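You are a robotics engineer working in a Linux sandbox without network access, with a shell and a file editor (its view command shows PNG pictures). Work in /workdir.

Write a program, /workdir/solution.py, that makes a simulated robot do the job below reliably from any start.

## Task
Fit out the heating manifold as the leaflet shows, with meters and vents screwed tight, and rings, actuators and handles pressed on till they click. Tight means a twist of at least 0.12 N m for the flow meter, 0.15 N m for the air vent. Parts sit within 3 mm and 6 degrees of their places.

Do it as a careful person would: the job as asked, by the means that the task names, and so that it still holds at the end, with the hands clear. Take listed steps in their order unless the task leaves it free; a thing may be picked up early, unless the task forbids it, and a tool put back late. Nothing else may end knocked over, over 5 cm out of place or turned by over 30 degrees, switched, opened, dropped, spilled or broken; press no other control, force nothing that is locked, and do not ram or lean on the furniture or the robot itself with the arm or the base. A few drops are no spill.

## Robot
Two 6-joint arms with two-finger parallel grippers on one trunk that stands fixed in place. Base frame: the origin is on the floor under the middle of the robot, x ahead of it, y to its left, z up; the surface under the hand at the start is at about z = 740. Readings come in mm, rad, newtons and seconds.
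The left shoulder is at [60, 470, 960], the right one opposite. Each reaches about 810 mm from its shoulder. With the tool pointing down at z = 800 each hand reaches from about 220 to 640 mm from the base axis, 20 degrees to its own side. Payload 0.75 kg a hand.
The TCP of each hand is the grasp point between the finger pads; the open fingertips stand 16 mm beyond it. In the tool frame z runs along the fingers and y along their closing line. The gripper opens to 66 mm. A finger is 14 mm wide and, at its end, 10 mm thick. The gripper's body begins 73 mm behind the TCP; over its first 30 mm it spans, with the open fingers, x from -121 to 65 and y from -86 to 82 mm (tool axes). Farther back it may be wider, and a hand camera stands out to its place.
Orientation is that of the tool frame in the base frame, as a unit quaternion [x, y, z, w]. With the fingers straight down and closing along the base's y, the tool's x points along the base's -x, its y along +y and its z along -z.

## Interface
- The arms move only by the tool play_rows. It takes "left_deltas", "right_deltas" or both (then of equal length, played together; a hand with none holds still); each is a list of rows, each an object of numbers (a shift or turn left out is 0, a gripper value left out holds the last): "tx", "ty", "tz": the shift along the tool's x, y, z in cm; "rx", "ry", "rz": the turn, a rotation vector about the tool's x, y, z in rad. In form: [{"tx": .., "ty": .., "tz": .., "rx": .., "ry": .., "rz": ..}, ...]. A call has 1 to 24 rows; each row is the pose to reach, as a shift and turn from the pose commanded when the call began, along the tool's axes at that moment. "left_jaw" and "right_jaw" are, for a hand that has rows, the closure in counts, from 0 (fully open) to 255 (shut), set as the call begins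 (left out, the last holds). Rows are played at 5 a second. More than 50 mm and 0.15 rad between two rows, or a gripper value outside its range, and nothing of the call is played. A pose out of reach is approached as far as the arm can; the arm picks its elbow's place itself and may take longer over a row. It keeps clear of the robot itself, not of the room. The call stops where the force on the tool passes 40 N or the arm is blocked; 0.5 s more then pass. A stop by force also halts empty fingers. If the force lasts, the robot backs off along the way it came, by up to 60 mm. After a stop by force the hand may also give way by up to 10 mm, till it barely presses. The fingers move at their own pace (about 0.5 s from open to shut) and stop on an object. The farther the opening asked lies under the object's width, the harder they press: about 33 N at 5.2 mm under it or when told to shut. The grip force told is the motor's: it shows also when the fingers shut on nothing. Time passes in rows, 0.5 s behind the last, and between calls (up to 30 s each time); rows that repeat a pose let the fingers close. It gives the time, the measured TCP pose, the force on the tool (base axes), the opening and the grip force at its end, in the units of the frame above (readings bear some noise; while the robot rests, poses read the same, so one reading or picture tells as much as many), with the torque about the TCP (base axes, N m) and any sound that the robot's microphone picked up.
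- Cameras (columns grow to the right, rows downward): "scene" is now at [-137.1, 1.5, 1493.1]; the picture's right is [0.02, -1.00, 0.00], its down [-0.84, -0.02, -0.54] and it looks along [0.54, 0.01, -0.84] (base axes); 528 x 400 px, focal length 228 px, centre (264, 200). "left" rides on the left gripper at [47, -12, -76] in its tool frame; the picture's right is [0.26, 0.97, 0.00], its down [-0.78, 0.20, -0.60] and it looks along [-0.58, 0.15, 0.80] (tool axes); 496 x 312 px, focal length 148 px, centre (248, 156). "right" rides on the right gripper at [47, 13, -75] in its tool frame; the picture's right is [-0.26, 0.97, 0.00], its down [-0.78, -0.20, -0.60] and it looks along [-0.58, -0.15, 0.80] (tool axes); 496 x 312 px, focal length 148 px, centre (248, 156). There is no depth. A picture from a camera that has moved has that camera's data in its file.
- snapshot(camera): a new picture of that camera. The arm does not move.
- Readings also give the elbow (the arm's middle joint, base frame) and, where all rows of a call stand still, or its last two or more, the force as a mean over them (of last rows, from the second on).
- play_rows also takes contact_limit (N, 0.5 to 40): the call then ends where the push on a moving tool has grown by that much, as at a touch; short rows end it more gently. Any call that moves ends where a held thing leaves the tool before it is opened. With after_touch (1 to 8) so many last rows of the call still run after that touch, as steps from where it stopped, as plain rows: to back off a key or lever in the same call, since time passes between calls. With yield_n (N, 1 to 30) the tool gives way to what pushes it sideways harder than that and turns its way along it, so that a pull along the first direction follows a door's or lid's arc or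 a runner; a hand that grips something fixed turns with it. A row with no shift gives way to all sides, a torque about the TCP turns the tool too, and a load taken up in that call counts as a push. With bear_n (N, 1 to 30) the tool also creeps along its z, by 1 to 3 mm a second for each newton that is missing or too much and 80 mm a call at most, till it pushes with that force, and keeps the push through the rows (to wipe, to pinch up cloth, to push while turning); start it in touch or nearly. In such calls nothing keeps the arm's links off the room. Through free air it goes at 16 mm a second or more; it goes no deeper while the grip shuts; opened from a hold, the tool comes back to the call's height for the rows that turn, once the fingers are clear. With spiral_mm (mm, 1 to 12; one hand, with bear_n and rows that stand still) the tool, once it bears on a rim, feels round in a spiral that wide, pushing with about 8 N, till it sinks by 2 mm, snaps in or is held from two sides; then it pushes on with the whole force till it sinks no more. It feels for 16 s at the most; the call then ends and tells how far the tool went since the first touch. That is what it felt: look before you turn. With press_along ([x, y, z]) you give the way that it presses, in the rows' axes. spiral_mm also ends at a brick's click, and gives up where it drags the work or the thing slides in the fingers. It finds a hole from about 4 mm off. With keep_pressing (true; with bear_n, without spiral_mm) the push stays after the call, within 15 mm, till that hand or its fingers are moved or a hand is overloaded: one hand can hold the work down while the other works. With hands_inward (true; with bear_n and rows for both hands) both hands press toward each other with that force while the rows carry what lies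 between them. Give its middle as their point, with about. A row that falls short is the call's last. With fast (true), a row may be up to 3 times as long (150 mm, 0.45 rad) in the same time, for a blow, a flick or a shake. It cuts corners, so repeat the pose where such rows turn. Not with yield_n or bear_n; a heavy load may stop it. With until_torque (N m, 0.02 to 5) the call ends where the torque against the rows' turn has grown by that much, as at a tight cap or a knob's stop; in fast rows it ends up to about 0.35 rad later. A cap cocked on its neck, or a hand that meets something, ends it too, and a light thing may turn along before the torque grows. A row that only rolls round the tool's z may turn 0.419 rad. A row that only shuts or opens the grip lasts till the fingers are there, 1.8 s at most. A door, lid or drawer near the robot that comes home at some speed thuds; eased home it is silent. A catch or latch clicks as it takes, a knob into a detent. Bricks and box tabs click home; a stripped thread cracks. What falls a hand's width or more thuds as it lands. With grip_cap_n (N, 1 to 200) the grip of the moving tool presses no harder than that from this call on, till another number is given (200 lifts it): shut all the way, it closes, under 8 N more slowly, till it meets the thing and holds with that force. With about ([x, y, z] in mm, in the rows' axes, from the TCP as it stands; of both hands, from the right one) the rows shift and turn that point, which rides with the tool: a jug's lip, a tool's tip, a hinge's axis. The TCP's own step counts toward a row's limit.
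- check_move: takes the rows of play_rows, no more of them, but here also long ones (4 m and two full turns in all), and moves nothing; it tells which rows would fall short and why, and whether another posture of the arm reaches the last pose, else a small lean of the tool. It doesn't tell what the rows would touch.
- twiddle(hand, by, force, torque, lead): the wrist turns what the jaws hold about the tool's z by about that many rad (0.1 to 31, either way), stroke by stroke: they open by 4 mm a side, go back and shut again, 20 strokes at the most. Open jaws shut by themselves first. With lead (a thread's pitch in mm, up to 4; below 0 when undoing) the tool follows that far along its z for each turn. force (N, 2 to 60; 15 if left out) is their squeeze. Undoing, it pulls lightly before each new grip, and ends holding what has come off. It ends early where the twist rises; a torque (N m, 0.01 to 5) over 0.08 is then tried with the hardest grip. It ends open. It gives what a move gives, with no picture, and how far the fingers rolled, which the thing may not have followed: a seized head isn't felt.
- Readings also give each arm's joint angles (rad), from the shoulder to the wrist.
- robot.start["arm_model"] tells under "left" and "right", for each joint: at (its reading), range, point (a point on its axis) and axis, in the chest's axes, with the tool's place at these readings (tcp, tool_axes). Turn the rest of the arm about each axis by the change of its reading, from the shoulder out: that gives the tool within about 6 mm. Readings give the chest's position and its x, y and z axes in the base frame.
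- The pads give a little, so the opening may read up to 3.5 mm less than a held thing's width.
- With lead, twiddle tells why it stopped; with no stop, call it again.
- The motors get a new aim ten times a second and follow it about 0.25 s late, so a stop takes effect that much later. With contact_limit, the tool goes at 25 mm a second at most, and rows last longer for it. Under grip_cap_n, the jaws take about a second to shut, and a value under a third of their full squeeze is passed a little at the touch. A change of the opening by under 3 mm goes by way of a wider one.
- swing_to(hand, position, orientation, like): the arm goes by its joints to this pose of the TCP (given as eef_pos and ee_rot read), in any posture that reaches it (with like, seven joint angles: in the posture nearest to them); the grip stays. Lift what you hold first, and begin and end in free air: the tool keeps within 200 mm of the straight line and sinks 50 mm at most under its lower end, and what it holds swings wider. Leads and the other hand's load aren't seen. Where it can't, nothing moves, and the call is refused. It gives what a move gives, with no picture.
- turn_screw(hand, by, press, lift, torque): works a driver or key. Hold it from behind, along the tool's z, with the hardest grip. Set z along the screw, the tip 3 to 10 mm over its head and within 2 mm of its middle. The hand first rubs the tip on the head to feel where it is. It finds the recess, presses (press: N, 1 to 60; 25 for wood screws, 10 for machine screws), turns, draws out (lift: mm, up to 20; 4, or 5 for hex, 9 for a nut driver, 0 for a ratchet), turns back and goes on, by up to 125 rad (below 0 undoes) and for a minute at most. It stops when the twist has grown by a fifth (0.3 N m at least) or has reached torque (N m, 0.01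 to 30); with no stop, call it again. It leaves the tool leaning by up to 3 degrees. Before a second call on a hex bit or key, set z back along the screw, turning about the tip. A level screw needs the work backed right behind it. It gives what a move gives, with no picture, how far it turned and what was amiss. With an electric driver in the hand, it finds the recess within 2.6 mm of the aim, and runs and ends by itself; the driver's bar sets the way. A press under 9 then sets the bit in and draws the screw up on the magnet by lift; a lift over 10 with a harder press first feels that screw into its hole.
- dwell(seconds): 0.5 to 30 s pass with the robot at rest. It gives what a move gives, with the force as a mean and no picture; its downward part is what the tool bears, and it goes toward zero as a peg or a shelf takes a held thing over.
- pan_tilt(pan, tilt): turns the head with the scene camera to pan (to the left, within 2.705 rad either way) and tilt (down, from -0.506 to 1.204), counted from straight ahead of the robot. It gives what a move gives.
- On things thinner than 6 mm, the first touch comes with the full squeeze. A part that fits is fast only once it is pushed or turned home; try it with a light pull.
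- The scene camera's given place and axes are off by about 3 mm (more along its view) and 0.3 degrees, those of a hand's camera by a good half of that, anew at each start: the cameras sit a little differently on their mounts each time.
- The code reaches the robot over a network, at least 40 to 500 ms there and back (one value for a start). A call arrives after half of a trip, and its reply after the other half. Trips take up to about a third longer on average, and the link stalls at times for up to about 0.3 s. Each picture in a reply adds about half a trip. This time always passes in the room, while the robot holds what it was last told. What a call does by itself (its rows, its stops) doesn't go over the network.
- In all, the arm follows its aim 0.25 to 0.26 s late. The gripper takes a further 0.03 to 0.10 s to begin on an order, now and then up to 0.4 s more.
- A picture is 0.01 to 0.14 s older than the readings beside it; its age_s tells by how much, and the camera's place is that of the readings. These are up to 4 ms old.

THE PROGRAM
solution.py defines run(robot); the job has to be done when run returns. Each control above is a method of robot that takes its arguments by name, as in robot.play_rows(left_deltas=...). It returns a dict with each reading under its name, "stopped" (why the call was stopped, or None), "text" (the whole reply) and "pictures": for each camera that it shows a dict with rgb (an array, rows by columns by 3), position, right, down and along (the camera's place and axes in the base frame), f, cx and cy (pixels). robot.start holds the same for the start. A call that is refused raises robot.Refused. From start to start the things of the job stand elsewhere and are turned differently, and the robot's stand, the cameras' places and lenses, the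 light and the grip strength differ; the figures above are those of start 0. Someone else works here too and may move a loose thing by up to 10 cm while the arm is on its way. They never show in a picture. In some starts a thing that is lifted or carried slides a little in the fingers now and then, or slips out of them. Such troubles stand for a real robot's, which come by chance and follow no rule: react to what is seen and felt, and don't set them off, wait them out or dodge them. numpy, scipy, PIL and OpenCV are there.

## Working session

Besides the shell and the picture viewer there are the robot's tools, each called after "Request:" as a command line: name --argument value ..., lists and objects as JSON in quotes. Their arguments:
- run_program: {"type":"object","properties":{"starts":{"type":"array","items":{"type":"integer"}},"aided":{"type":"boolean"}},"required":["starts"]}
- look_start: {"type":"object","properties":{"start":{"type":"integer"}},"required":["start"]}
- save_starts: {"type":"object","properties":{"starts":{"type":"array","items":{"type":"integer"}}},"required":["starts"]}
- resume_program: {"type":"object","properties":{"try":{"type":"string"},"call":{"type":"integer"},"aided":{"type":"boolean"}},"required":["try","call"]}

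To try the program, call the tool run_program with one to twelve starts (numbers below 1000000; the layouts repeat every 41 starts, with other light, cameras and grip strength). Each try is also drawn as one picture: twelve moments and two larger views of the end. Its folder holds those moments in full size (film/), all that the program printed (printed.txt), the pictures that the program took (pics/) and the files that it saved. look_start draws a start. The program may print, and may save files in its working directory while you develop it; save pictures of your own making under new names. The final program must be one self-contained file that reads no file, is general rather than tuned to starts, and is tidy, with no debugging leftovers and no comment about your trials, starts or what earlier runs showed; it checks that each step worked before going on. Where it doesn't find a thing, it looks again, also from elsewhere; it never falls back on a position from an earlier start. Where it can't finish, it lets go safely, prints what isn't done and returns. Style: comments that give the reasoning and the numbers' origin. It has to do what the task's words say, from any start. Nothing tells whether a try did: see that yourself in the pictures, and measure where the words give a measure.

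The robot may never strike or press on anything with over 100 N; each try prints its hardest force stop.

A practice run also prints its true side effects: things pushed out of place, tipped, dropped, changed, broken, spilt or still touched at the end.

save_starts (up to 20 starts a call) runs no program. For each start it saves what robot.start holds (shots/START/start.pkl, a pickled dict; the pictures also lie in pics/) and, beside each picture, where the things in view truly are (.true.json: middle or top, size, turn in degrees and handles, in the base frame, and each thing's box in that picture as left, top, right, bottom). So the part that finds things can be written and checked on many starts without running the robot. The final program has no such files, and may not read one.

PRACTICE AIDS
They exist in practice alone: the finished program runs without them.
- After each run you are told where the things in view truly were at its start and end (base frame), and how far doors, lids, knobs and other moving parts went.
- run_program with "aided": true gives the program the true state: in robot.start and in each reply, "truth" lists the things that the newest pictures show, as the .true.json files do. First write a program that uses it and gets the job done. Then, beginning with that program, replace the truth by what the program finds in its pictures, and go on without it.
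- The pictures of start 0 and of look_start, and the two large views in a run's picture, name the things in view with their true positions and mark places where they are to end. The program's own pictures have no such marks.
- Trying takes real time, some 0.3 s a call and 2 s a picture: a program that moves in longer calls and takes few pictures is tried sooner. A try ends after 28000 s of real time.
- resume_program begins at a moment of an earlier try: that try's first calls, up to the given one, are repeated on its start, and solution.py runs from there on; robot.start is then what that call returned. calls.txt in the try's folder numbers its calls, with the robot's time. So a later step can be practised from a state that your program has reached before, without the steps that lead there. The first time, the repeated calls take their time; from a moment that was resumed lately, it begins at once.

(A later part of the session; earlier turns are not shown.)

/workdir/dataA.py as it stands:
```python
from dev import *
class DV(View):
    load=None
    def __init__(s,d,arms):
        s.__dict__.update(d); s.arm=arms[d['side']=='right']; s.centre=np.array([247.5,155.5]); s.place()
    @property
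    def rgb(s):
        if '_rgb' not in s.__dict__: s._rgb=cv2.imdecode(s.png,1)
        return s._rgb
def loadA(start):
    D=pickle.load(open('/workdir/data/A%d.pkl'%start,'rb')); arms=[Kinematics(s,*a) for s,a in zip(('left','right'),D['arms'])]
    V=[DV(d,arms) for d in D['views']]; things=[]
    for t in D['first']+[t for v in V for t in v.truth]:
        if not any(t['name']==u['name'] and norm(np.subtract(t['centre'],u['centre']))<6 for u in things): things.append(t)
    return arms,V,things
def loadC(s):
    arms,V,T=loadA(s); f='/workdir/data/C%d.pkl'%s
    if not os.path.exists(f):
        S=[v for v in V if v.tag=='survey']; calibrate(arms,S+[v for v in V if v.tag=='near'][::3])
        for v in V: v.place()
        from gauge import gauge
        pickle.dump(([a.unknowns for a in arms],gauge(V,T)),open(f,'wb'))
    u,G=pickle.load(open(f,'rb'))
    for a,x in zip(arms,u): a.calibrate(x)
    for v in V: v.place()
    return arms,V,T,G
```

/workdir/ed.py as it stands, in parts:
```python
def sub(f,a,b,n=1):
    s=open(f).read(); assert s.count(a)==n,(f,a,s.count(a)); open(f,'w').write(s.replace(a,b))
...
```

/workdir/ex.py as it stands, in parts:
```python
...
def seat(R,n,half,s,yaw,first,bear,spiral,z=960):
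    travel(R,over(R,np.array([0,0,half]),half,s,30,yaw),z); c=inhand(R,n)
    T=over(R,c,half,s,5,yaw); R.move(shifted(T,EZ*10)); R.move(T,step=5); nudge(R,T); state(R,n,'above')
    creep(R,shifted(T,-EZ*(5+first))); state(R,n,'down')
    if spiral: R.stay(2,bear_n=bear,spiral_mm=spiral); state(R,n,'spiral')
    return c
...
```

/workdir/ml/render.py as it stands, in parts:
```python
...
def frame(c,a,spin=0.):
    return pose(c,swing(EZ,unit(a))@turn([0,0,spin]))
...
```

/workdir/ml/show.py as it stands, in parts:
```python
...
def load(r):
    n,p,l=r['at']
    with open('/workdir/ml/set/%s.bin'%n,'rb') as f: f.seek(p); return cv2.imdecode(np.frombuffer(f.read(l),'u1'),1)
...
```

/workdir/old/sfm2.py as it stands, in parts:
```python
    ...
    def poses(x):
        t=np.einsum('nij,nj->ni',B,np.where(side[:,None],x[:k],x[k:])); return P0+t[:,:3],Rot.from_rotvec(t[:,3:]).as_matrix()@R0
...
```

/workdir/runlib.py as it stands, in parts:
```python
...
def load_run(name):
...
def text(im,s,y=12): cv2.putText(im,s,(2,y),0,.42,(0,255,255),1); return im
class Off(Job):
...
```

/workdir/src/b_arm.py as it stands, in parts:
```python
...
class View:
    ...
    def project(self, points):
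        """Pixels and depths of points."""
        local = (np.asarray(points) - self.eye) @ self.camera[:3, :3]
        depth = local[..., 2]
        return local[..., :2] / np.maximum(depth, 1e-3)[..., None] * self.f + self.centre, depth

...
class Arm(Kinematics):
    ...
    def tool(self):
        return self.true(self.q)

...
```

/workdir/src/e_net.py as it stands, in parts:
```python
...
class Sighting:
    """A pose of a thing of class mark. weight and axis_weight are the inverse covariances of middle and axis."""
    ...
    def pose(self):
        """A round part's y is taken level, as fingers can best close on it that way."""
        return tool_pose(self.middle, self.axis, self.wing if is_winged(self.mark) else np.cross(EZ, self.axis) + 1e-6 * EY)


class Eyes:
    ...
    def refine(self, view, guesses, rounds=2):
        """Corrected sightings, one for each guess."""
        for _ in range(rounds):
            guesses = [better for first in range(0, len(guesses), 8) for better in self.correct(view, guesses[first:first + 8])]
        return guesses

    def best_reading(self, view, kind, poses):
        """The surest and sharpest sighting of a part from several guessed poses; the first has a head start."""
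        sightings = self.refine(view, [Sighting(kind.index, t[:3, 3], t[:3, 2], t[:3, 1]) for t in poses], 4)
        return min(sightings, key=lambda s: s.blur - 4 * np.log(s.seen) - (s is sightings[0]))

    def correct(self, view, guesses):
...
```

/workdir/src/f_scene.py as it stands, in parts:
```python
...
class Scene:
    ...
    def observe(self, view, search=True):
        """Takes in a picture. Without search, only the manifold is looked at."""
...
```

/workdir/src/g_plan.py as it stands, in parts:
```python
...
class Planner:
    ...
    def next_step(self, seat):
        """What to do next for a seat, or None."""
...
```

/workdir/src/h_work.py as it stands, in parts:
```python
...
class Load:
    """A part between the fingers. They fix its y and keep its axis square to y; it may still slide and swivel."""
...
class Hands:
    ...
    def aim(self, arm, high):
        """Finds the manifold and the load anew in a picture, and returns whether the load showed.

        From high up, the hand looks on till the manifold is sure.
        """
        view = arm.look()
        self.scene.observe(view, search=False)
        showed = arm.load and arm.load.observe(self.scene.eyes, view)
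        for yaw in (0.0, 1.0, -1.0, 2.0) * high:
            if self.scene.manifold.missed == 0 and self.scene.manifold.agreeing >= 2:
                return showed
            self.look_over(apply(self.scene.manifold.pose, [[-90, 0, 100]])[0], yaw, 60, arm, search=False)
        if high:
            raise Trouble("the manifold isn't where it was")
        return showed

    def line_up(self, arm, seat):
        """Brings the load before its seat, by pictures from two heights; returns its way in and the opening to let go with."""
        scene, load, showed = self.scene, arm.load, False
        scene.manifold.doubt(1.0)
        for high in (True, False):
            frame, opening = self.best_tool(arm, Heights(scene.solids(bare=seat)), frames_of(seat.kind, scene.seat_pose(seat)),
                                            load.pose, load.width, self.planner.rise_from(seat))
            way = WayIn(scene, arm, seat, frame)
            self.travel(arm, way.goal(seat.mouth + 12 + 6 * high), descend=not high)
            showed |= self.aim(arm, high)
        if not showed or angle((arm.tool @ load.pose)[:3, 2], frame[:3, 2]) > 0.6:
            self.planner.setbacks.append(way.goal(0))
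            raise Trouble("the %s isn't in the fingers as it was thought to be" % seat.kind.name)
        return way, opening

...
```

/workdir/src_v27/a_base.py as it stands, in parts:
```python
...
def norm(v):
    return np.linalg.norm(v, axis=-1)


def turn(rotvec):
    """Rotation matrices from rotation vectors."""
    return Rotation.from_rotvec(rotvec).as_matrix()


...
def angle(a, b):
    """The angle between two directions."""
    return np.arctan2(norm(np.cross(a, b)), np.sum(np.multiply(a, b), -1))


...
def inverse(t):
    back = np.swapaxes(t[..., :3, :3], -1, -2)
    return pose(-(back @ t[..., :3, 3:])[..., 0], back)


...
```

```bash
cd /workdir; sed -n 80,140p ml/real.py; ls data | grep '^L' | tail -25 | tr '\n' ' '
```

```text
    I3=np.eye(3); C0=np.array([450,-100,0.]); plane=lambda p,c:np.column_stack([EX,EY,np.cross(EZ,p-c)]); D=lambda *sd:np.diag(1/np.array(sd,float))
    add([(0,I3)],np.zeros(3),D(5,5,.02)); add([(3,I3)],np.zeros(3),D(5,5,.02))
    for j,s in enumerate(ST):
        if s.flat: s.c[2]=s.flat
        add([(oS+3*j,I3),(0,-plane(s.c,C0))],np.zeros(3),D(.55,.55,.05 if s.flat else .4))
    for i,v in enumerate(V):
        o=oV+9*i; M=P2(v.M); add([(o,np.eye(6))],np.zeros(6),D(.003,.003,.003,.35,.35,.35)); add([(o+6,I3)],np.zeros(3),D(9,9,.05))
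        fixed={(s.seat.name,tuple(s.t['centre'][:2])) for s in v.parts if s.seat and i in s.seen}|{('M',tuple(t['centre'])) for t in v.truth if t['name']=='heating manifold'}
        if i:
            moved=any(dict(known).get(a,b)!=b for a,b in fixed); touched=not v.full and any('bear_n' in CALLS.get(n,'') or 'until_torque' in CALLS.get(n,'') for n in range(V[i-1].call,v.call))
            w=2 if moved or norm((v.M-V[i-1].M)[:2])>1.5 else .4 if touched else .02 if v.full else .1; d=V[i-1].M-v.M; add([(o+6,I3),(o-3,-I3)],d,D(w,w,w/120))
        known=dict(known if i else {},**dict(fixed)); G_=[]
        for s in v.parts:
            if s.seat:
                T=M@s.seat.local; p=T[:3,3]+s.dz*EZ
                if s.k not in(1,2): G_.append((s.k,p,T[:3,:3] if s.k not in(6,7) else s.R,(o+6,plane(p,M[:3,3]))))
                if i in s.seen: add([(o+6,plane(p,M[:3,3])[:2]),(0,-plane(p,C0)[:2])],(s.c-p)[:2],D(1.2,1.2),True)
            elif s.R is not None: G_.append((s.k,s.c,s.R,(oS+3*idx[id(s)],I3)))
        for mark,l in MANIFOLD_MARKS:
            p=apply(M,[l])[0]
            if not any(norm((s.c-p)[:2])<14 and s.c[2]>p[2]-20 for s in v.parts): G_.append((mark,p,M[:3,:3]@swing(EZ,EX) if mark in(INLET,PLUG) else I3,(o+6,plane(p,M[:3,3]))))
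        for mark,l in BOARD_MARKS: p=(P2(B)@l)[:3,3]; G_.append((mark,p,I3,(3,plane(p,P2(B)[:3,3]))))
        G_=[g for g in G_ if g[2] is not None and v.shows(g[1],340) and not v.hides(g[1])]
        for g,s in zip(G_,E.refine(v,[Sighting(k,p,R[:,2],R[:,1]) for k,p,R,_ in G_],2)):
            if s.seen>.7: add([g[3],(o,np.hstack([skew(g[1]-v.eye),-I3]))],s.middle-g[1],np.linalg.cholesky(s.weight).T,True)
    rows=np.concatenate([np.repeat(np.arange(len(b[2]))+r0,len(b[0])) for b,r0 in zip(blocks,np.cumsum([0]+[len(b[2]) for b in blocks]))])
    A=sp.csr_matrix((np.concatenate([b[1].ravel() for b in blocks]),(rows,np.concatenate([np.tile(b[0],len(b[2])) for b in blocks]))),(rows.max()+1,N)); r=np.concatenate([b[2] for b in blocks]); grp=np.repeat(np.arange(len(blocks)),[len(b[2]) for b in blocks]); rob=np.array([b[3] for b in blocks]); x=np.zeros(N)
    for it in range(6):
        e=np.bincount(grp,(A@x-r)**2); w=np.where(rob,1/(1+e/(30 if it<2 else 6)),1)[grp]; x=spl.spsolve((A.T@sp.diags(w)@A).tocsc(),A.T@(w*r))
    G=pose(C0+[x[0],x[1],0],turn(x[2]*EZ))@pose(-C0)@G; B=P2(B+x[3:6]); out=[]; last=None
    for i,v in enumerate(V):
        o=oV+9*i; fix=pose(v.eye+x[o+3:o+6],turn(x[o:o+3]))@pose(-v.eye); M=P2(v.M+x[o+6:o+9]); parts=[]; hand=None
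        if v.held:
            v.tool=fix@v.tool; v.camera=fix@v.camera; v.eye=v.camera[:3,3]; fix=np.eye(4); h=v.hand and held_pose(v,v.hand,G,last)
            hand=(v.held[0],v.tool@h,2) if h is not None else (v.held[0],pose(apply(G,[v.hand['centre']])[0],(v.tool@v.held[2])[:3,:3]),1) if v.hand else (v.held[0],v.tool@v.held[2],0)
        for s in v.parts+v.doubtful:
            j=idx[id(s)]; T=shifted(M@s.seat.local,s.dz*EZ) if s.seat else pose(s.c+x[oS+3*j:oS+3*j+3],s.R if s.R is not None else turn([s.t['tilt']*DEG,0,0]))
            if s.seat and s.k in(6,7): T[:3,:3]=s.R
            parts.append((s.k,T,0 if s in v.doubtful else 2 if s.seat or s.R is not None else 1))
        out.append(dict(camera=fix@v.camera,tool=fix@v.tool,M=M,parts=parts,hand=hand))
    e=np.bincount(grp,(A@x-r)**2)[rob]; cams=x[oV:oS].reshape(-1,9)
    print(name,len(V),'states',len(ST),'unresolved',[(s.k,s.t['tilt'],len(s.seen)) for s in ST if s.R is None and not s.seat and len(s.seen)>1],'chi %.1f out %.2f'%(np.median(e),np.mean(e>20)),'cam sd',(cams[:,:6].std(0)*[57,57,57,1,1,1]).round(2),'hand',np.bincount([o['hand'][2] for o in out if o['hand']]+[2]),flush=True)
    pickle.dump(dict(views=out,B=B,G=G,other=other),open('/workdir/data/L%s.pkl'%name,'wb'))
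if __name__=='__main__':
    for name in sys.argv[1:]:
        CALLS={} if name.isdigit() else {int(l.split()[0]):l for l in open('/workdir/runs/%s/calls.log'%name)}
        label(name)
L101.pkl L102.pkl L103.pkl L104.pkl L105.pkl L106.pkl L107.pkl L108.pkl L109.pkl L110.pkl L111.pkl L112.pkl L113.pkl L114.pkl L115.pkl L116.pkl L117.pkl L118.pkl L119.pkl L120.pkl L121.pkl L122.pkl L123.pkl L124.pkl L125.pkl 
```

```bash
cd /workdir; ls data | grep '^L0' | tr '\n' ' '; cat > t60.py <<'E'
from runlib import *
from types import SimpleNamespace as NS
import time
cv2.setNumThreads(1); E=Eyes(); res={}
t0=time.time()
for f in sorted(glob.glob('data/L027*.pkl')):
    name=f[6:-4]; arms,V=load_run(name); V=[v for v in V if v.truth is not None]; L=pickle.load(open(f,'rb'))
    for v,l in zip(V,L['views']):
        if not v.held or l['hand'][2]<1: continue
        k,gr,est=v.held; ld=Load(KINDS[k],gr,10); ld.spreads=np.array([1.3,1.3,.07]); v.load=ld
        ok=ld.observe(E,v); T=inverse(l['tool'])@l['hand'][1]
        e=ld.pose[:3,3]-T[:3,3]; a=angle(ld.pose[:3,2],T[:3,2])/DEG; a=min(a,180-a) if k==1 else a
        res.setdefault(k,[]).append((ok,norm(e),a,norm(gr[:3,3]-T[:3,3])))
        if not ok or norm(e)>4 or (a>15 and l['hand'][2]==2): print(name,v.number,KINDS[k].name,ok,e.round(1),round(a),'slid %.1f'%norm(gr[:3,3]-T[:3,3]),l['hand'][2])
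for k,r in sorted(res.items()):
    r=np.array(r,float); print(KINDS[k].name,len(r),'seen %.2f'%r[:,0].mean(),'err',np.percentile(r[:,1],[50,90]).round(1),'ang',np.percentile(r[:,2],[50,90]).round(1))
print(time.time()-t0)
E
python t60.py 2>&1 | tail -60
```

```text
L024_start104.pkl L025_start104.pkl L025_start107.pkl L025_start108.pkl L025_start110.pkl L025_start118.pkl L025_start120.pkl L025_start124.pkl L025_start125.pkl L026_start101.pkl L026_start103.pkl L026_start107.pkl L026_start121.pkl L027_start126.pkl L027_start127.pkl L027_start128.pkl L027_start129.pkl L027_start130.pkl L027_start131.pkl L027_start132.pkl L027_start133.pkl Traceback (most recent call last):
  File "/workdir/t60.py", line 14, in <module>
    if not ok or norm(e)>4 or (a>15 and l['hand'][2]==2): print(name,v.number,KINDS[k].name,ok,e.round(1),round(a),'slid %.1f'%norm(gr[:3,3]-T[:3,3]),l['hand'][2])
                                                                     ^^^^^^^^
AttributeError: 'DV' object has no attribute 'number'
```

```bash
cd /workdir; sed -i 's/v.number/v.call/' t60.py; python t60.py 2>&1 | tail -70
```

```text
027_start128 624 valve insert True [-6.4 -0.3  8.1] 5 slid 0.4 2
027_start128 1195 valve insert True [-14.   -6.1 -24.7] 2 slid 29.4 1
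027_start128 1197 valve insert True [-15.5  -8.2 -22.8] 1 slid 29.0 1
027_start129 1276 red handle True [-2.   0.1  3.9] 7 slid 4.1 2
027_start130 96 flow meter True [ 2.  -0.1 -4.4] 1 slid 14.9 2
027_start130 322 flow meter True [  4.2   0.2 -11.9] 3 slid 21.1 2
027_start130 324 flow meter True [  3.9   0.2 -10.4] 1 slid 20.5 2
027_start130 335 flow meter True [ 3.   0.2 -4.7] 3 slid 19.8 2
027_start130 337 flow meter True [ 2.3 -0.1 -3.4] 4 slid 19.5 2
027_start130 633 valve insert True [-5.5 -0.1  5.1] 8 slid 6.0 2
027_start130 635 valve insert True [-11.5  -0.2  11.1] 2 slid 6.1 2
027_start130 707 valve insert True [-2.7 -0.1  3.3] 3 slid 3.4 2
027_start130 714 valve insert True [-8.8 -0.1  7.8] 9 slid 17.4 2
027_start130 716 valve insert True [-5.6  0.1  6.8] 2 slid 16.6 2
027_start130 740 valve insert True [-2.5  0.1  3.6] 2 slid 4.2 2
027_start130 815 valve insert True [-3.7  0.1  3.5] 8 slid 4.1 2
027_start131 264 flow meter True [ 1.7  0.1 -4.1] 0 slid 21.1 2
027_start131 978 air vent True [-1.9 -0.   5.7] 13 slid 4.1 2
027_start131 981 air vent True [-2.   0.1  7.5] 9 slid 3.8 2
027_start131 1165 thermometer True [-3.  -0.   3.5] 6 slid 7.8 2
027_start131 1296 inlet cap True [-0.6 -0.1  1.3] 125 slid 0.6 2
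027_start131 1394 inlet cap True [ 0.6 -0.   0. ] 180 slid 0.6 2
027_start131 1423 inlet cap True [0.7 0.2 2.7] 45 slid 0.3 2
027_start131 1541 inlet cap True [ 0.9  0.2 -0.4] 178 slid 0.3 2
027_start131 1553 inlet cap True [ 0.5  0.2 -0.3] 177 slid 0.7 2
027_start131 1556 inlet cap True [ 1.8 -0.   0.3] 164 slid 0.2 2
027_start131 1558 inlet cap True [ 1.1  0.1 -1.9] 171 slid 0.7 2
027_start131 1561 inlet cap True [0.3 0.2 2. ] 168 slid 0.3 2
027_start131 1564 inlet cap True [ 0.9  0.3 -0.4] 177 slid 0.7 2
027_start131 1570 inlet cap True [ 0.8  0.2 -0.2] 177 slid 0.5 2
027_start131 1573 inlet cap True [1.4 0.3 0.1] 176 slid 0.7 2
027_start132 712 actuator True [ 1.1 -0.1  5.3] 3 slid 5.6 2
027_start132 740 actuator True [-4.7 -0.   1.8] 14 slid 5.5 2
027_start132 753 actuator True [-4.2 -0.1  2.3] 11 slid 6.4 2
027_start132 755 actuator True [-3.7 -0.2  2.9] 11 slid 6.2 2
027_start132 765 actuator True [-3.1 -0.2  3. ] 2 slid 6.7 2
flow meter 70 seen 1.00 err [1.4 3.5] ang [3.3 6.2]
lock ring 66 seen 1.00 err [1.2 1.8] ang [2.8 4.3]
valve insert 120 seen 1.00 err [1.3 2.7] ang [1.4 3.2]
actuator 37 seen 1.00 err [1.  4.5] ang [1.8 7.9]
air vent 18 seen 1.00 err [1.1 3.3] ang [2.9 6.1]
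thermometer 17 seen 1.00 err [0.6 1.4] ang [0.9 4.5]
blue handle 8 seen 1.00 err [0.9 2.1] ang [2.7 4.4]
red handle 9 seen 1.00 err [1.8 3.7] ang [1.3 6.5]
inlet cap 37 seen 1.00 err [1.  1.9] ang [  4.4 177.2]
17.604254245758057
```

```bash
cd /workdir; cat > t61.py <<'E'
from runlib import *
cv2.setNumThreads(1); E=Eyes()
name='027_start131'; arms,V=load_run(name); ims=[]
for v in V:
    if v.held and v.held[0]==8:
        k,gr,est=v.held; T=v.tool@gr
        S=E.refine(v,[Sighting(8,t[:3,3],t[:3,2],t[:3,1]) for t in (T,T@pose(np.zeros(3),turn(np.pi*EY)))],4)
        print(v.call,[(round(s.blur,1),round(s.seen,2),round(angle(s.axis,T[:3,2])/DEG)) for s in S],'axis in tool',gr[:3,2].round(2), [(t['tilt']) for t in v.truth if t['name']=='inlet cap'])
        p=v.project(T[:3,3])[0].round().astype(int); im=cv2.copyMakeBorder(v.rgb,60,60,60,60,0)[p[1]:p[1]+120,p[0]:p[0]+120]
        ims.append(text(cv2.resize(im,(240,240)),str(v.call)))
ims=ims[:24]; ims+=[ims[0]*0]*(-len(ims)%6)
cv2.imwrite('o.png',np.vstack([np.hstack(ims[i:i+6]) for i in range(0,len(ims),6)])[...,::-1])
E
python t61.py
```

```text
1296 [(np.float64(1.1), np.float64(1.0), 9), (np.float64(-0.9), np.float64(1.0), 122)] axis in tool [-0.74  0.   -0.67] [0, 90]
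1299 [(np.float64(-3.5), np.float64(1.0), 2), (np.float64(-3.3), np.float64(1.0), 166)] axis in tool [-0.74  0.   -0.67] [0, 0]
1327 [(np.float64(-1.6), np.float64(1.0), 10), (np.float64(-0.9), np.float64(1.0), 179)] axis in tool [ 0.64  0.   -0.77] [0, 90]
1394 [(np.float64(3.4), np.float64(0.99), 79), (np.float64(0.6), np.float64(1.0), 179)] axis in tool [-0.65  0.   -0.76] [90, 180]
1396 [(np.float64(-3.8), np.float64(1.0), 5), (np.float64(-3.0), np.float64(1.0), 170)] axis in tool [-0.65  0.   -0.76] [32, 180]
1423 [(np.float64(-2.3), np.float64(1.0), 56), (np.float64(-2.0), np.float64(1.0), 157)] axis in tool [ 0.65  0.   -0.76] [90, 180]
1426 [(np.float64(-2.8), np.float64(1.0), 6), (np.float64(-2.8), np.float64(1.0), 6)] axis in tool [ 0.65  0.   -0.76] [34, 180]
1448 [(np.float64(-2.0), np.float64(1.0), 15), (np.float64(-0.9), np.float64(1.0), 179)] axis in tool [ 0.64  0.   -0.76] [90, 180]
1475 [(np.float64(-3.0), np.float64(1.0), 7), (np.float64(-3.6), np.float64(1.0), 175)] axis in tool [-0.89  0.   -0.45] [91, 180]
1477 [(np.float64(-3.7), np.float64(1.0), 5), (np.float64(-4.2), np.float64(1.0), 177)] axis in tool [-0.89  0.   -0.45] [86, 180]
1525 [(np.float64(-4.6), np.float64(1.0), 4), (np.float64(-3.9), np.float64(1.0), 176)] axis in tool [-0.83  0.   -0.56] [90, 90]
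1527 [(np.float64(-4.4), np.float64(1.0), 6), (np.float64(-3.9), np.float64(1.0), 176)] axis in tool [-0.83  0.   -0.56] [90, 92]
1539 [(np.float64(-4.3), np.float64(1.0), 8), (np.float64(-3.8), np.float64(1.0), 173)] axis in tool [-0.83  0.   -0.56] [90, 87]
1541 [(np.float64(-4.2), np.float64(1.0), 11), (np.float64(-4.2), np.float64(1.0), 170)] axis in tool [-0.83  0.   -0.56] [90, 90]
1553 [(np.float64(-2.9), np.float64(1.0), 13), (np.float64(-3.3), np.float64(1.0), 168)] axis in tool [-0.83  0.   -0.56] [90, 87]
1556 [(np.float64(0.1), np.float64(1.0), 30), (np.float64(0.0), np.float64(0.99), 161)] axis in tool [-0.83  0.   -0.56] [90, 88]
1558 [(np.float64(-3.1), np.float64(1.0), 21), (np.float64(-2.9), np.float64(1.0), 166)] axis in tool [-0.83  0.   -0.56] [90, 106]
1561 [(np.float64(-2.2), np.float64(1.0), 26), (np.float64(-3.5), np.float64(1.0), 160)] axis in tool [-0.83  0.   -0.56] [90, 100]
1564 [(np.float64(-3.0), np.float64(1.0), 17), (np.float64(-3.5), np.float64(1.0), 170)] axis in tool [-0.83  0.   -0.56] [90, 106]
1567 [(np.float64(-1.0), np.float64(1.0), 25), (np.float64(-2.6), np.float64(1.0), 165)] axis in tool [-0.83  0.   -0.56] [90, 97]
1570 [(np.float64(-3.1), np.float64(1.0), 16), (np.float64(-3.7), np.float64(1.0), 169)] axis in tool [-0.83  0.   -0.56] [90, 105]
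1573 [(np.float64(-2.1), np.float64(1.0), 20), (np.float64(-2.6), np.float64(1.0), 171)] axis in tool [-0.83  0.   -0.56] [90, 114]
```

View /workdir/o.png

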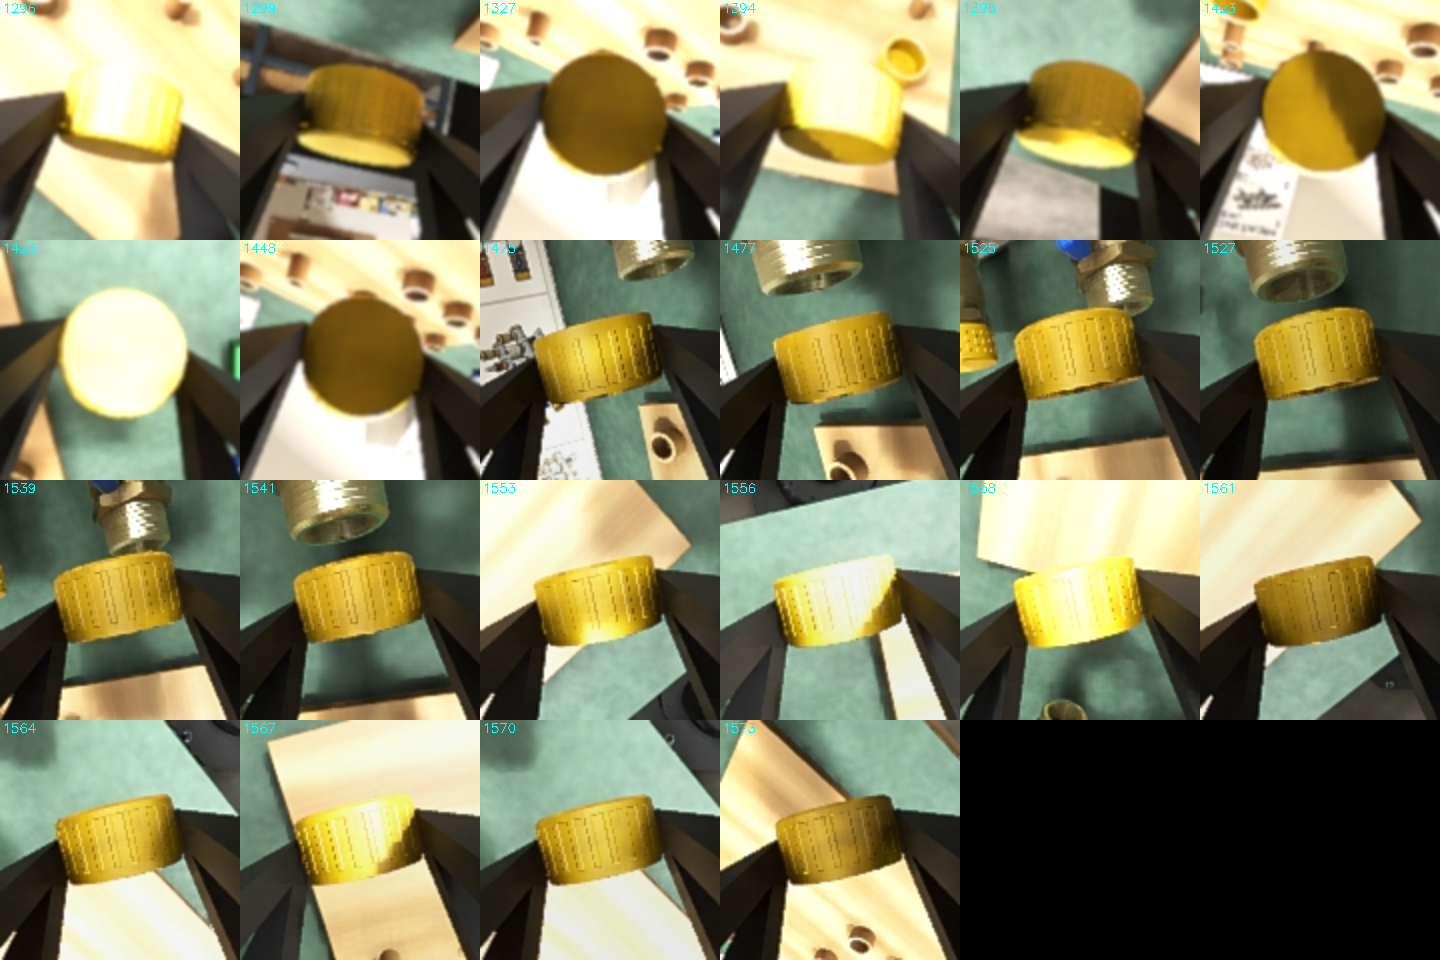

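```bash
cd /workdir; cat ed.py; python - <<'E'
from ed import *
sub(E,'''        """The surest and sharpest sighting of a part from several guessed poses; the first has a head start."""
        sightings = self.refine(view, [Sighting(kind.index, t[:3, 3], t[:3, 2], t[:3, 1]) for t in poses], 4)
        return min(sightings, key=lambda s: s.blur - 4 * np.log(s.seen) - (s is sightings[0]))
''','''        """The surest and sharpest sighting of a part from several guessed poses, of which the first is the likeliest."""
        def surprise(s):
            # Seen from the side, both ends of a cap look alike.
            return norm(s.middle - poses[0][:3, 3]) / 12 + 1.3 * angle(s.axis, poses[0][:3, 2]) * (kind is not RING)

        sightings = self.refine(view, [Sighting(kind.index, t[:3, 3], t[:3, 2], t[:3, 1]) for t in poses], 4)
        return min(sightings, key=lambda s: s.blur - 4 * np.log(s.seen) + surprise(s) - 0.5 * (s is sightings[0]))
''')
sub(H,'''        showed = arm.load and arm.load.observe(self.scene.eyes, view)''','''        showed = arm.load is not None and arm.load.observe(self.scene.eyes, view)''')
sub(H,'''        if not showed or angle((arm.tool @ load.pose)[:3, 2], frame[:3, 2]) > 0.6:''','''        if not showed or angle((arm.tool @ load.pose)[:3, 2], frame[:3, 2]) > 0.6:''')
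E
python t60.py 2>&1 | tail -40; tail -2 ml/f2.log
```

```text
def sub(f,a,b,n=1):
    s=open(f).read(); assert s.count(a)==n,(f,a,s.count(a)); open(f,'w').write(s.replace(a,b))
def between(f,a,b,new):
    s=open(f).read(); assert s.count(a)==1,(f,a,s.count(a)); i=s.index(a); j=s.index(b,i); open(f,'w').write(s[:i]+new+s[j:])
A,B,C,D,E,F,G,H,I=('/workdir/src/%s.py'%n for n in('a_base','b_arm','c_calib','d_kit','e_net','f_scene','g_plan','h_work','i_job'))
027_start130 322 flow meter True [  4.2   0.2 -11.9] 3 slid 21.1 2
027_start130 324 flow meter True [  3.9   0.2 -10.4] 1 slid 20.5 2
027_start130 335 flow meter True [ 3.   0.2 -4.7] 3 slid 19.8 2
027_start130 337 flow meter True [ 2.3 -0.1 -3.4] 4 slid 19.5 2
027_start130 633 valve insert True [-5.5 -0.1  5.1] 8 slid 6.0 2
027_start130 635 valve insert True [-11.5  -0.2  11.1] 2 slid 6.1 2
027_start130 707 valve insert True [-2.7 -0.1  3.3] 3 slid 3.4 2
027_start130 714 valve insert True [-8.8 -0.1  7.8] 9 slid 17.4 2
027_start130 716 valve insert True [-5.6  0.1  6.8] 2 slid 16.6 2
027_start130 740 valve insert True [-2.5  0.1  3.6] 2 slid 4.2 2
027_start130 815 valve insert True [-3.7  0.1  3.5] 8 slid 4.1 2
027_start131 264 flow meter True [ 1.7  0.1 -4.1] 0 slid 21.1 2
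027_start131 978 air vent True [-1.9 -0.   5.7] 13 slid 4.1 2
027_start131 981 air vent True [-2.   0.1  7.5] 9 slid 3.8 2
027_start131 1165 thermometer True [-3.  -0.   3.5] 6 slid 7.8 2
027_start131 1394 inlet cap True [ 2.8 -0.   3.3] 101 slid 0.6 2
027_start131 1423 inlet cap True [0.7 0.2 2.7] 45 slid 0.3 2
027_start131 1541 inlet cap True [ 0.9  0.2 -0.4] 178 slid 0.3 2
027_start131 1553 inlet cap True [ 0.5  0.2 -0.3] 177 slid 0.7 2
027_start131 1556 inlet cap True [ 1.8 -0.   0.3] 164 slid 0.2 2
027_start131 1558 inlet cap True [ 1.1  0.1 -1.9] 171 slid 0.7 2
027_start131 1564 inlet cap True [ 0.9  0.3 -0.4] 177 slid 0.7 2
027_start131 1567 inlet cap True [1.2 0.1 0.8] 167 slid 0.5 2
027_start131 1570 inlet cap True [ 0.8  0.2 -0.2] 177 slid 0.5 2
027_start131 1573 inlet cap True [1.4 0.3 0.1] 176 slid 0.7 2
027_start132 712 actuator True [ 1.1 -0.1  5.3] 3 slid 5.6 2
027_start132 740 actuator True [-4.7 -0.   1.8] 14 slid 5.5 2
027_start132 753 actuator True [ 0.2 -0.1 17. ] 165 slid 6.4 2
027_start132 755 actuator True [-3.7 -0.2  2.9] 11 slid 6.2 2
027_start132 765 actuator True [-3.1 -0.2  3. ] 2 slid 6.7 2
flow meter 70 seen 1.00 err [1.3 3.5] ang [3.3 6.1]
lock ring 66 seen 1.00 err [1.2 1.8] ang [2.8 4.3]
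valve insert 120 seen 1.00 err [1.3 2.7] ang [1.4 3.4]
actuator 37 seen 1.00 err [1.  4.5] ang [1.8 7.9]
air vent 18 seen 1.00 err [1.1 3.3] ang [2.9 6.1]
thermometer 17 seen 1.00 err [0.6 1.4] ang [0.9 4.5]
blue handle 8 seen 1.00 err [0.9 2.1] ang [2.7 4.4]
red handle 9 seen 1.00 err [1.8 3.7] ang [1.3 6.5]
inlet cap 37 seen 1.00 err [1.1 2. ] ang [  4.4 176.4]
17.545856952667236
2000 265 fn 0.028 fp 0.052 |R 0.67 1.4% 2.5 1.2 |S 0.71 1.5% 2.8 1.7 |H 0.63 1.3% 2.7 1.2 |HR 0.72 1.4% 2.7 1.2 |M 0.66 1.8%  VAL |R 0.75 1.7% 3.1 1.4 |S 0.77 2.0% 3.2 1.9 |H 0.75 1.8% 3.7 1.6 |HR 0.88 1.8% 3.3 1.3 |M 0.67 2.4%
3000 413 fn 0.026 fp 0.048 |R 0.66 1.4% 2.5 1.1 |S 0.71 1.6% 2.7 1.7 |H 0.64 1.3% 2.6 1.2 |HR 0.73 1.5% 2.5 1.1 |M 0.66 1.9%  VAL |R 0.75 1.8% 3.0 1.4 |S 0.77 1.9% 3.3 1.9 |H 0.75 1.9% 3.5 1.6 |HR 0.84 1.7% 3.5 1.3 |M 0.69 2.5%
```

```bash
cd /workdir; cat > t61.py <<'E'
from runlib import *
cv2.setNumThreads(1); E=Eyes(); ims=[]
for name,calls in (('027_start132',(740,753,755)),('027_start130',(322,633,635,714)),('027_start128',(624,)),('027_start131',(981,))):
  arms,V=load_run(name)
  for v in V:
    if v.held and v.call in calls:
        k,gr,est=v.held; T=v.tool@gr; L=KINDS[k].length
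        P=[T]+[T@pose(s*L*EZ) for s in(-.25,.25)]+[T@pose(np.zeros(3),turn(b*EY)) for b in(-.4,.4,np.pi)]
        S=E.refine(v,[Sighting(k,t[:3,3],t[:3,2],t[:3,1]) for t in P],4)
        print(v.call,[(float(round(s.blur,1)),float(round(s.seen,2)),round(angle(s.axis,T[:3,2])/DEG),round(norm(s.middle-T[:3,3]))) for s in S])
        p=v.project(T[:3,3])[0].round().astype(int); im=cv2.copyMakeBorder(v.rgb,80,80,80,80,0)[p[1]:p[1]+160,p[0]:p[0]+160]
        ims.append(text(cv2.resize(im,(280,280)),str(v.call)))
ims+=[ims[0]*0]*(-len(ims)%5)
cv2.imwrite('o.png',np.vstack([np.hstack(ims[i:i+5]) for i in range(0,len(ims),5)])[...,::-1])
E
python t61.py
```

```text
740 [(7.2, 0.12, 18, 16), (7.7, 0.2, 49, 20), (2.7, 0.98, 40, 26), (7.1, 0.36, 11, 19), (7.5, 0.04, 11, 19), (1.3, 1.0, 162, 1)]
753 [(1.5, 0.98, 68, 20), (3.1, 0.86, 69, 23), (1.4, 0.98, 64, 20), (1.6, 0.98, 64, 21), (3.5, 0.81, 66, 24), (0.3, 1.0, 176, 5)]
755 [(5.9, 0.77, 19, 32), (5.9, 0.26, 22, 26), (3.4, 0.88, 61, 22), (5.3, 0.7, 32, 27), (4.5, 0.78, 29, 31), (-0.0, 1.0, 176, 6)]
322 [(-2.8, 1.0, 2, 11), (-3.0, 1.0, 1, 23), (-2.6, 1.0, 3, 7), (-2.9, 1.0, 3, 10), (-3.0, 1.0, 1, 15), (-3.0, 1.0, 2, 12)]
633 [(0.3, 0.99, 3, 13), (0.3, 0.99, 4, 14), (0.3, 0.99, 4, 14), (0.3, 0.99, 4, 14), (0.3, 0.99, 3, 14), (0.2, 1.0, 6, 19)]
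635 [(0.6, 1.0, 8, 18), (0.5, 1.0, 9, 19), (0.4, 1.0, 10, 20), (0.5, 1.0, 8, 18), (0.6, 1.0, 8, 18), (0.4, 1.0, 8, 20)]
714 [(1.3, 0.97, 5, 13), (8.2, 0.01, 33, 13), (0.4, 0.99, 6, 12), (0.6, 0.99, 5, 12), (0.4, 0.99, 7, 12), (0.2, 0.99, 6, 12)]
624 [(-2.1, 1.0, 6, 14), (-2.1, 1.0, 6, 14), (-2.3, 1.0, 7, 15), (-2.1, 1.0, 6, 14), (-2.2, 1.0, 6, 14), (-2.3, 1.0, 7, 15)]
981 [(-0.9, 1.0, 6, 12), (-1.0, 1.0, 8, 12), (-1.1, 1.0, 3, 12), (-0.9, 1.0, 3, 11), (-0.8, 1.0, 10, 12), (1.0, 0.99, 162, 15)]
```

View /workdir/o.png

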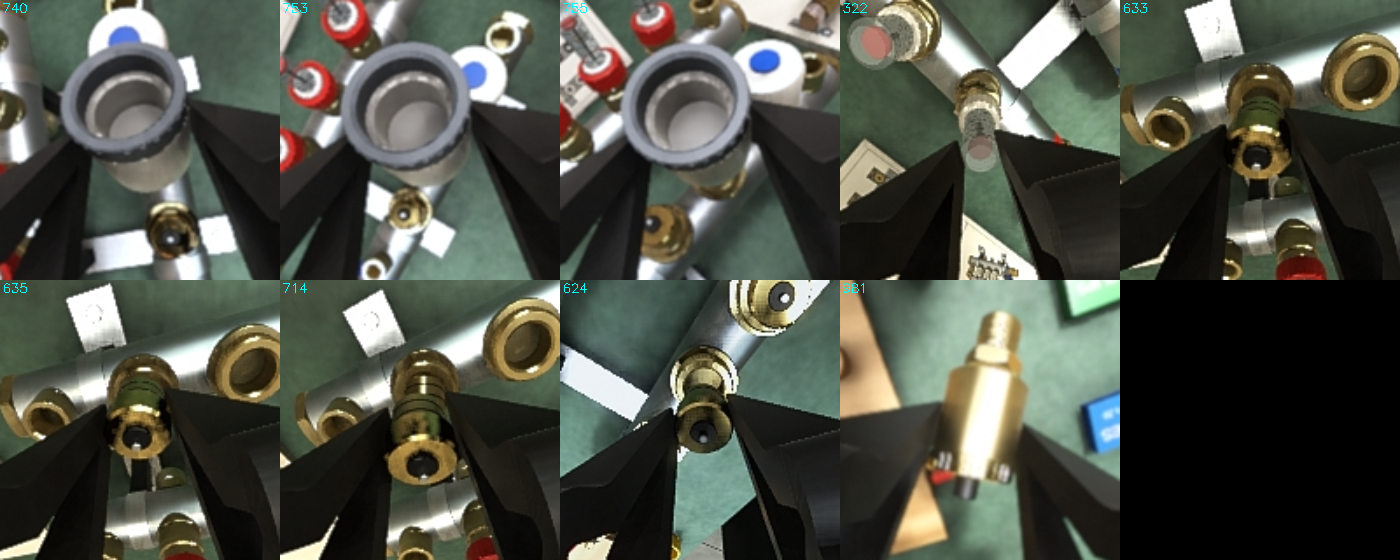

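```bash
cd /workdir; python - <<'E'
from ed import *
sub(E,'''            # Seen from the side, both ends of a cap look alike.
            return norm(s.middle - poses[0][:3, 3]) / 12 + 1.3 * angle(s.axis, poses[0][:3, 2]) * (kind is not RING)
''','''            # A ring is the same either way up, and both ends of a cap look alike from the side.
            return norm(s.middle - poses[0][:3, 3]) / 12 + {RING: 0, CAP: 1.6}.get(kind, 0.5) * angle(s.axis, poses[0][:3, 2])
''')
E
cat > t62.py <<'E'
from runlib import *
import time
for name,call in (('027_start130',700),('027_start132',900),('027_start131',1400)):
    j=Off(name,call); seat=next(s for s in j.scene.seats if not s.done); t=time.time(); p=j.planner.next_step(seat); print(name,seat.name,p and (type(p).__name__,round(p.cost,1),p.thing.kind.name),round(time.time()-t,1))
E
python t62.py; cat solution.py
```

```text
027_start130 valve insert on the blue bar at 50 ('Plan', np.float64(0.4), 'valve insert') 0.8
027_start132 actuator on the blue bar at -50 None 0.0
027_start131 inlet cap on the red bar at -187 ('Plan', np.float64(8.8), 'inlet cap') 1.8
import sys; sys.path.insert(0,'/workdir')
from devrun import go
def run(robot): go(robot,limit=2400)
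```

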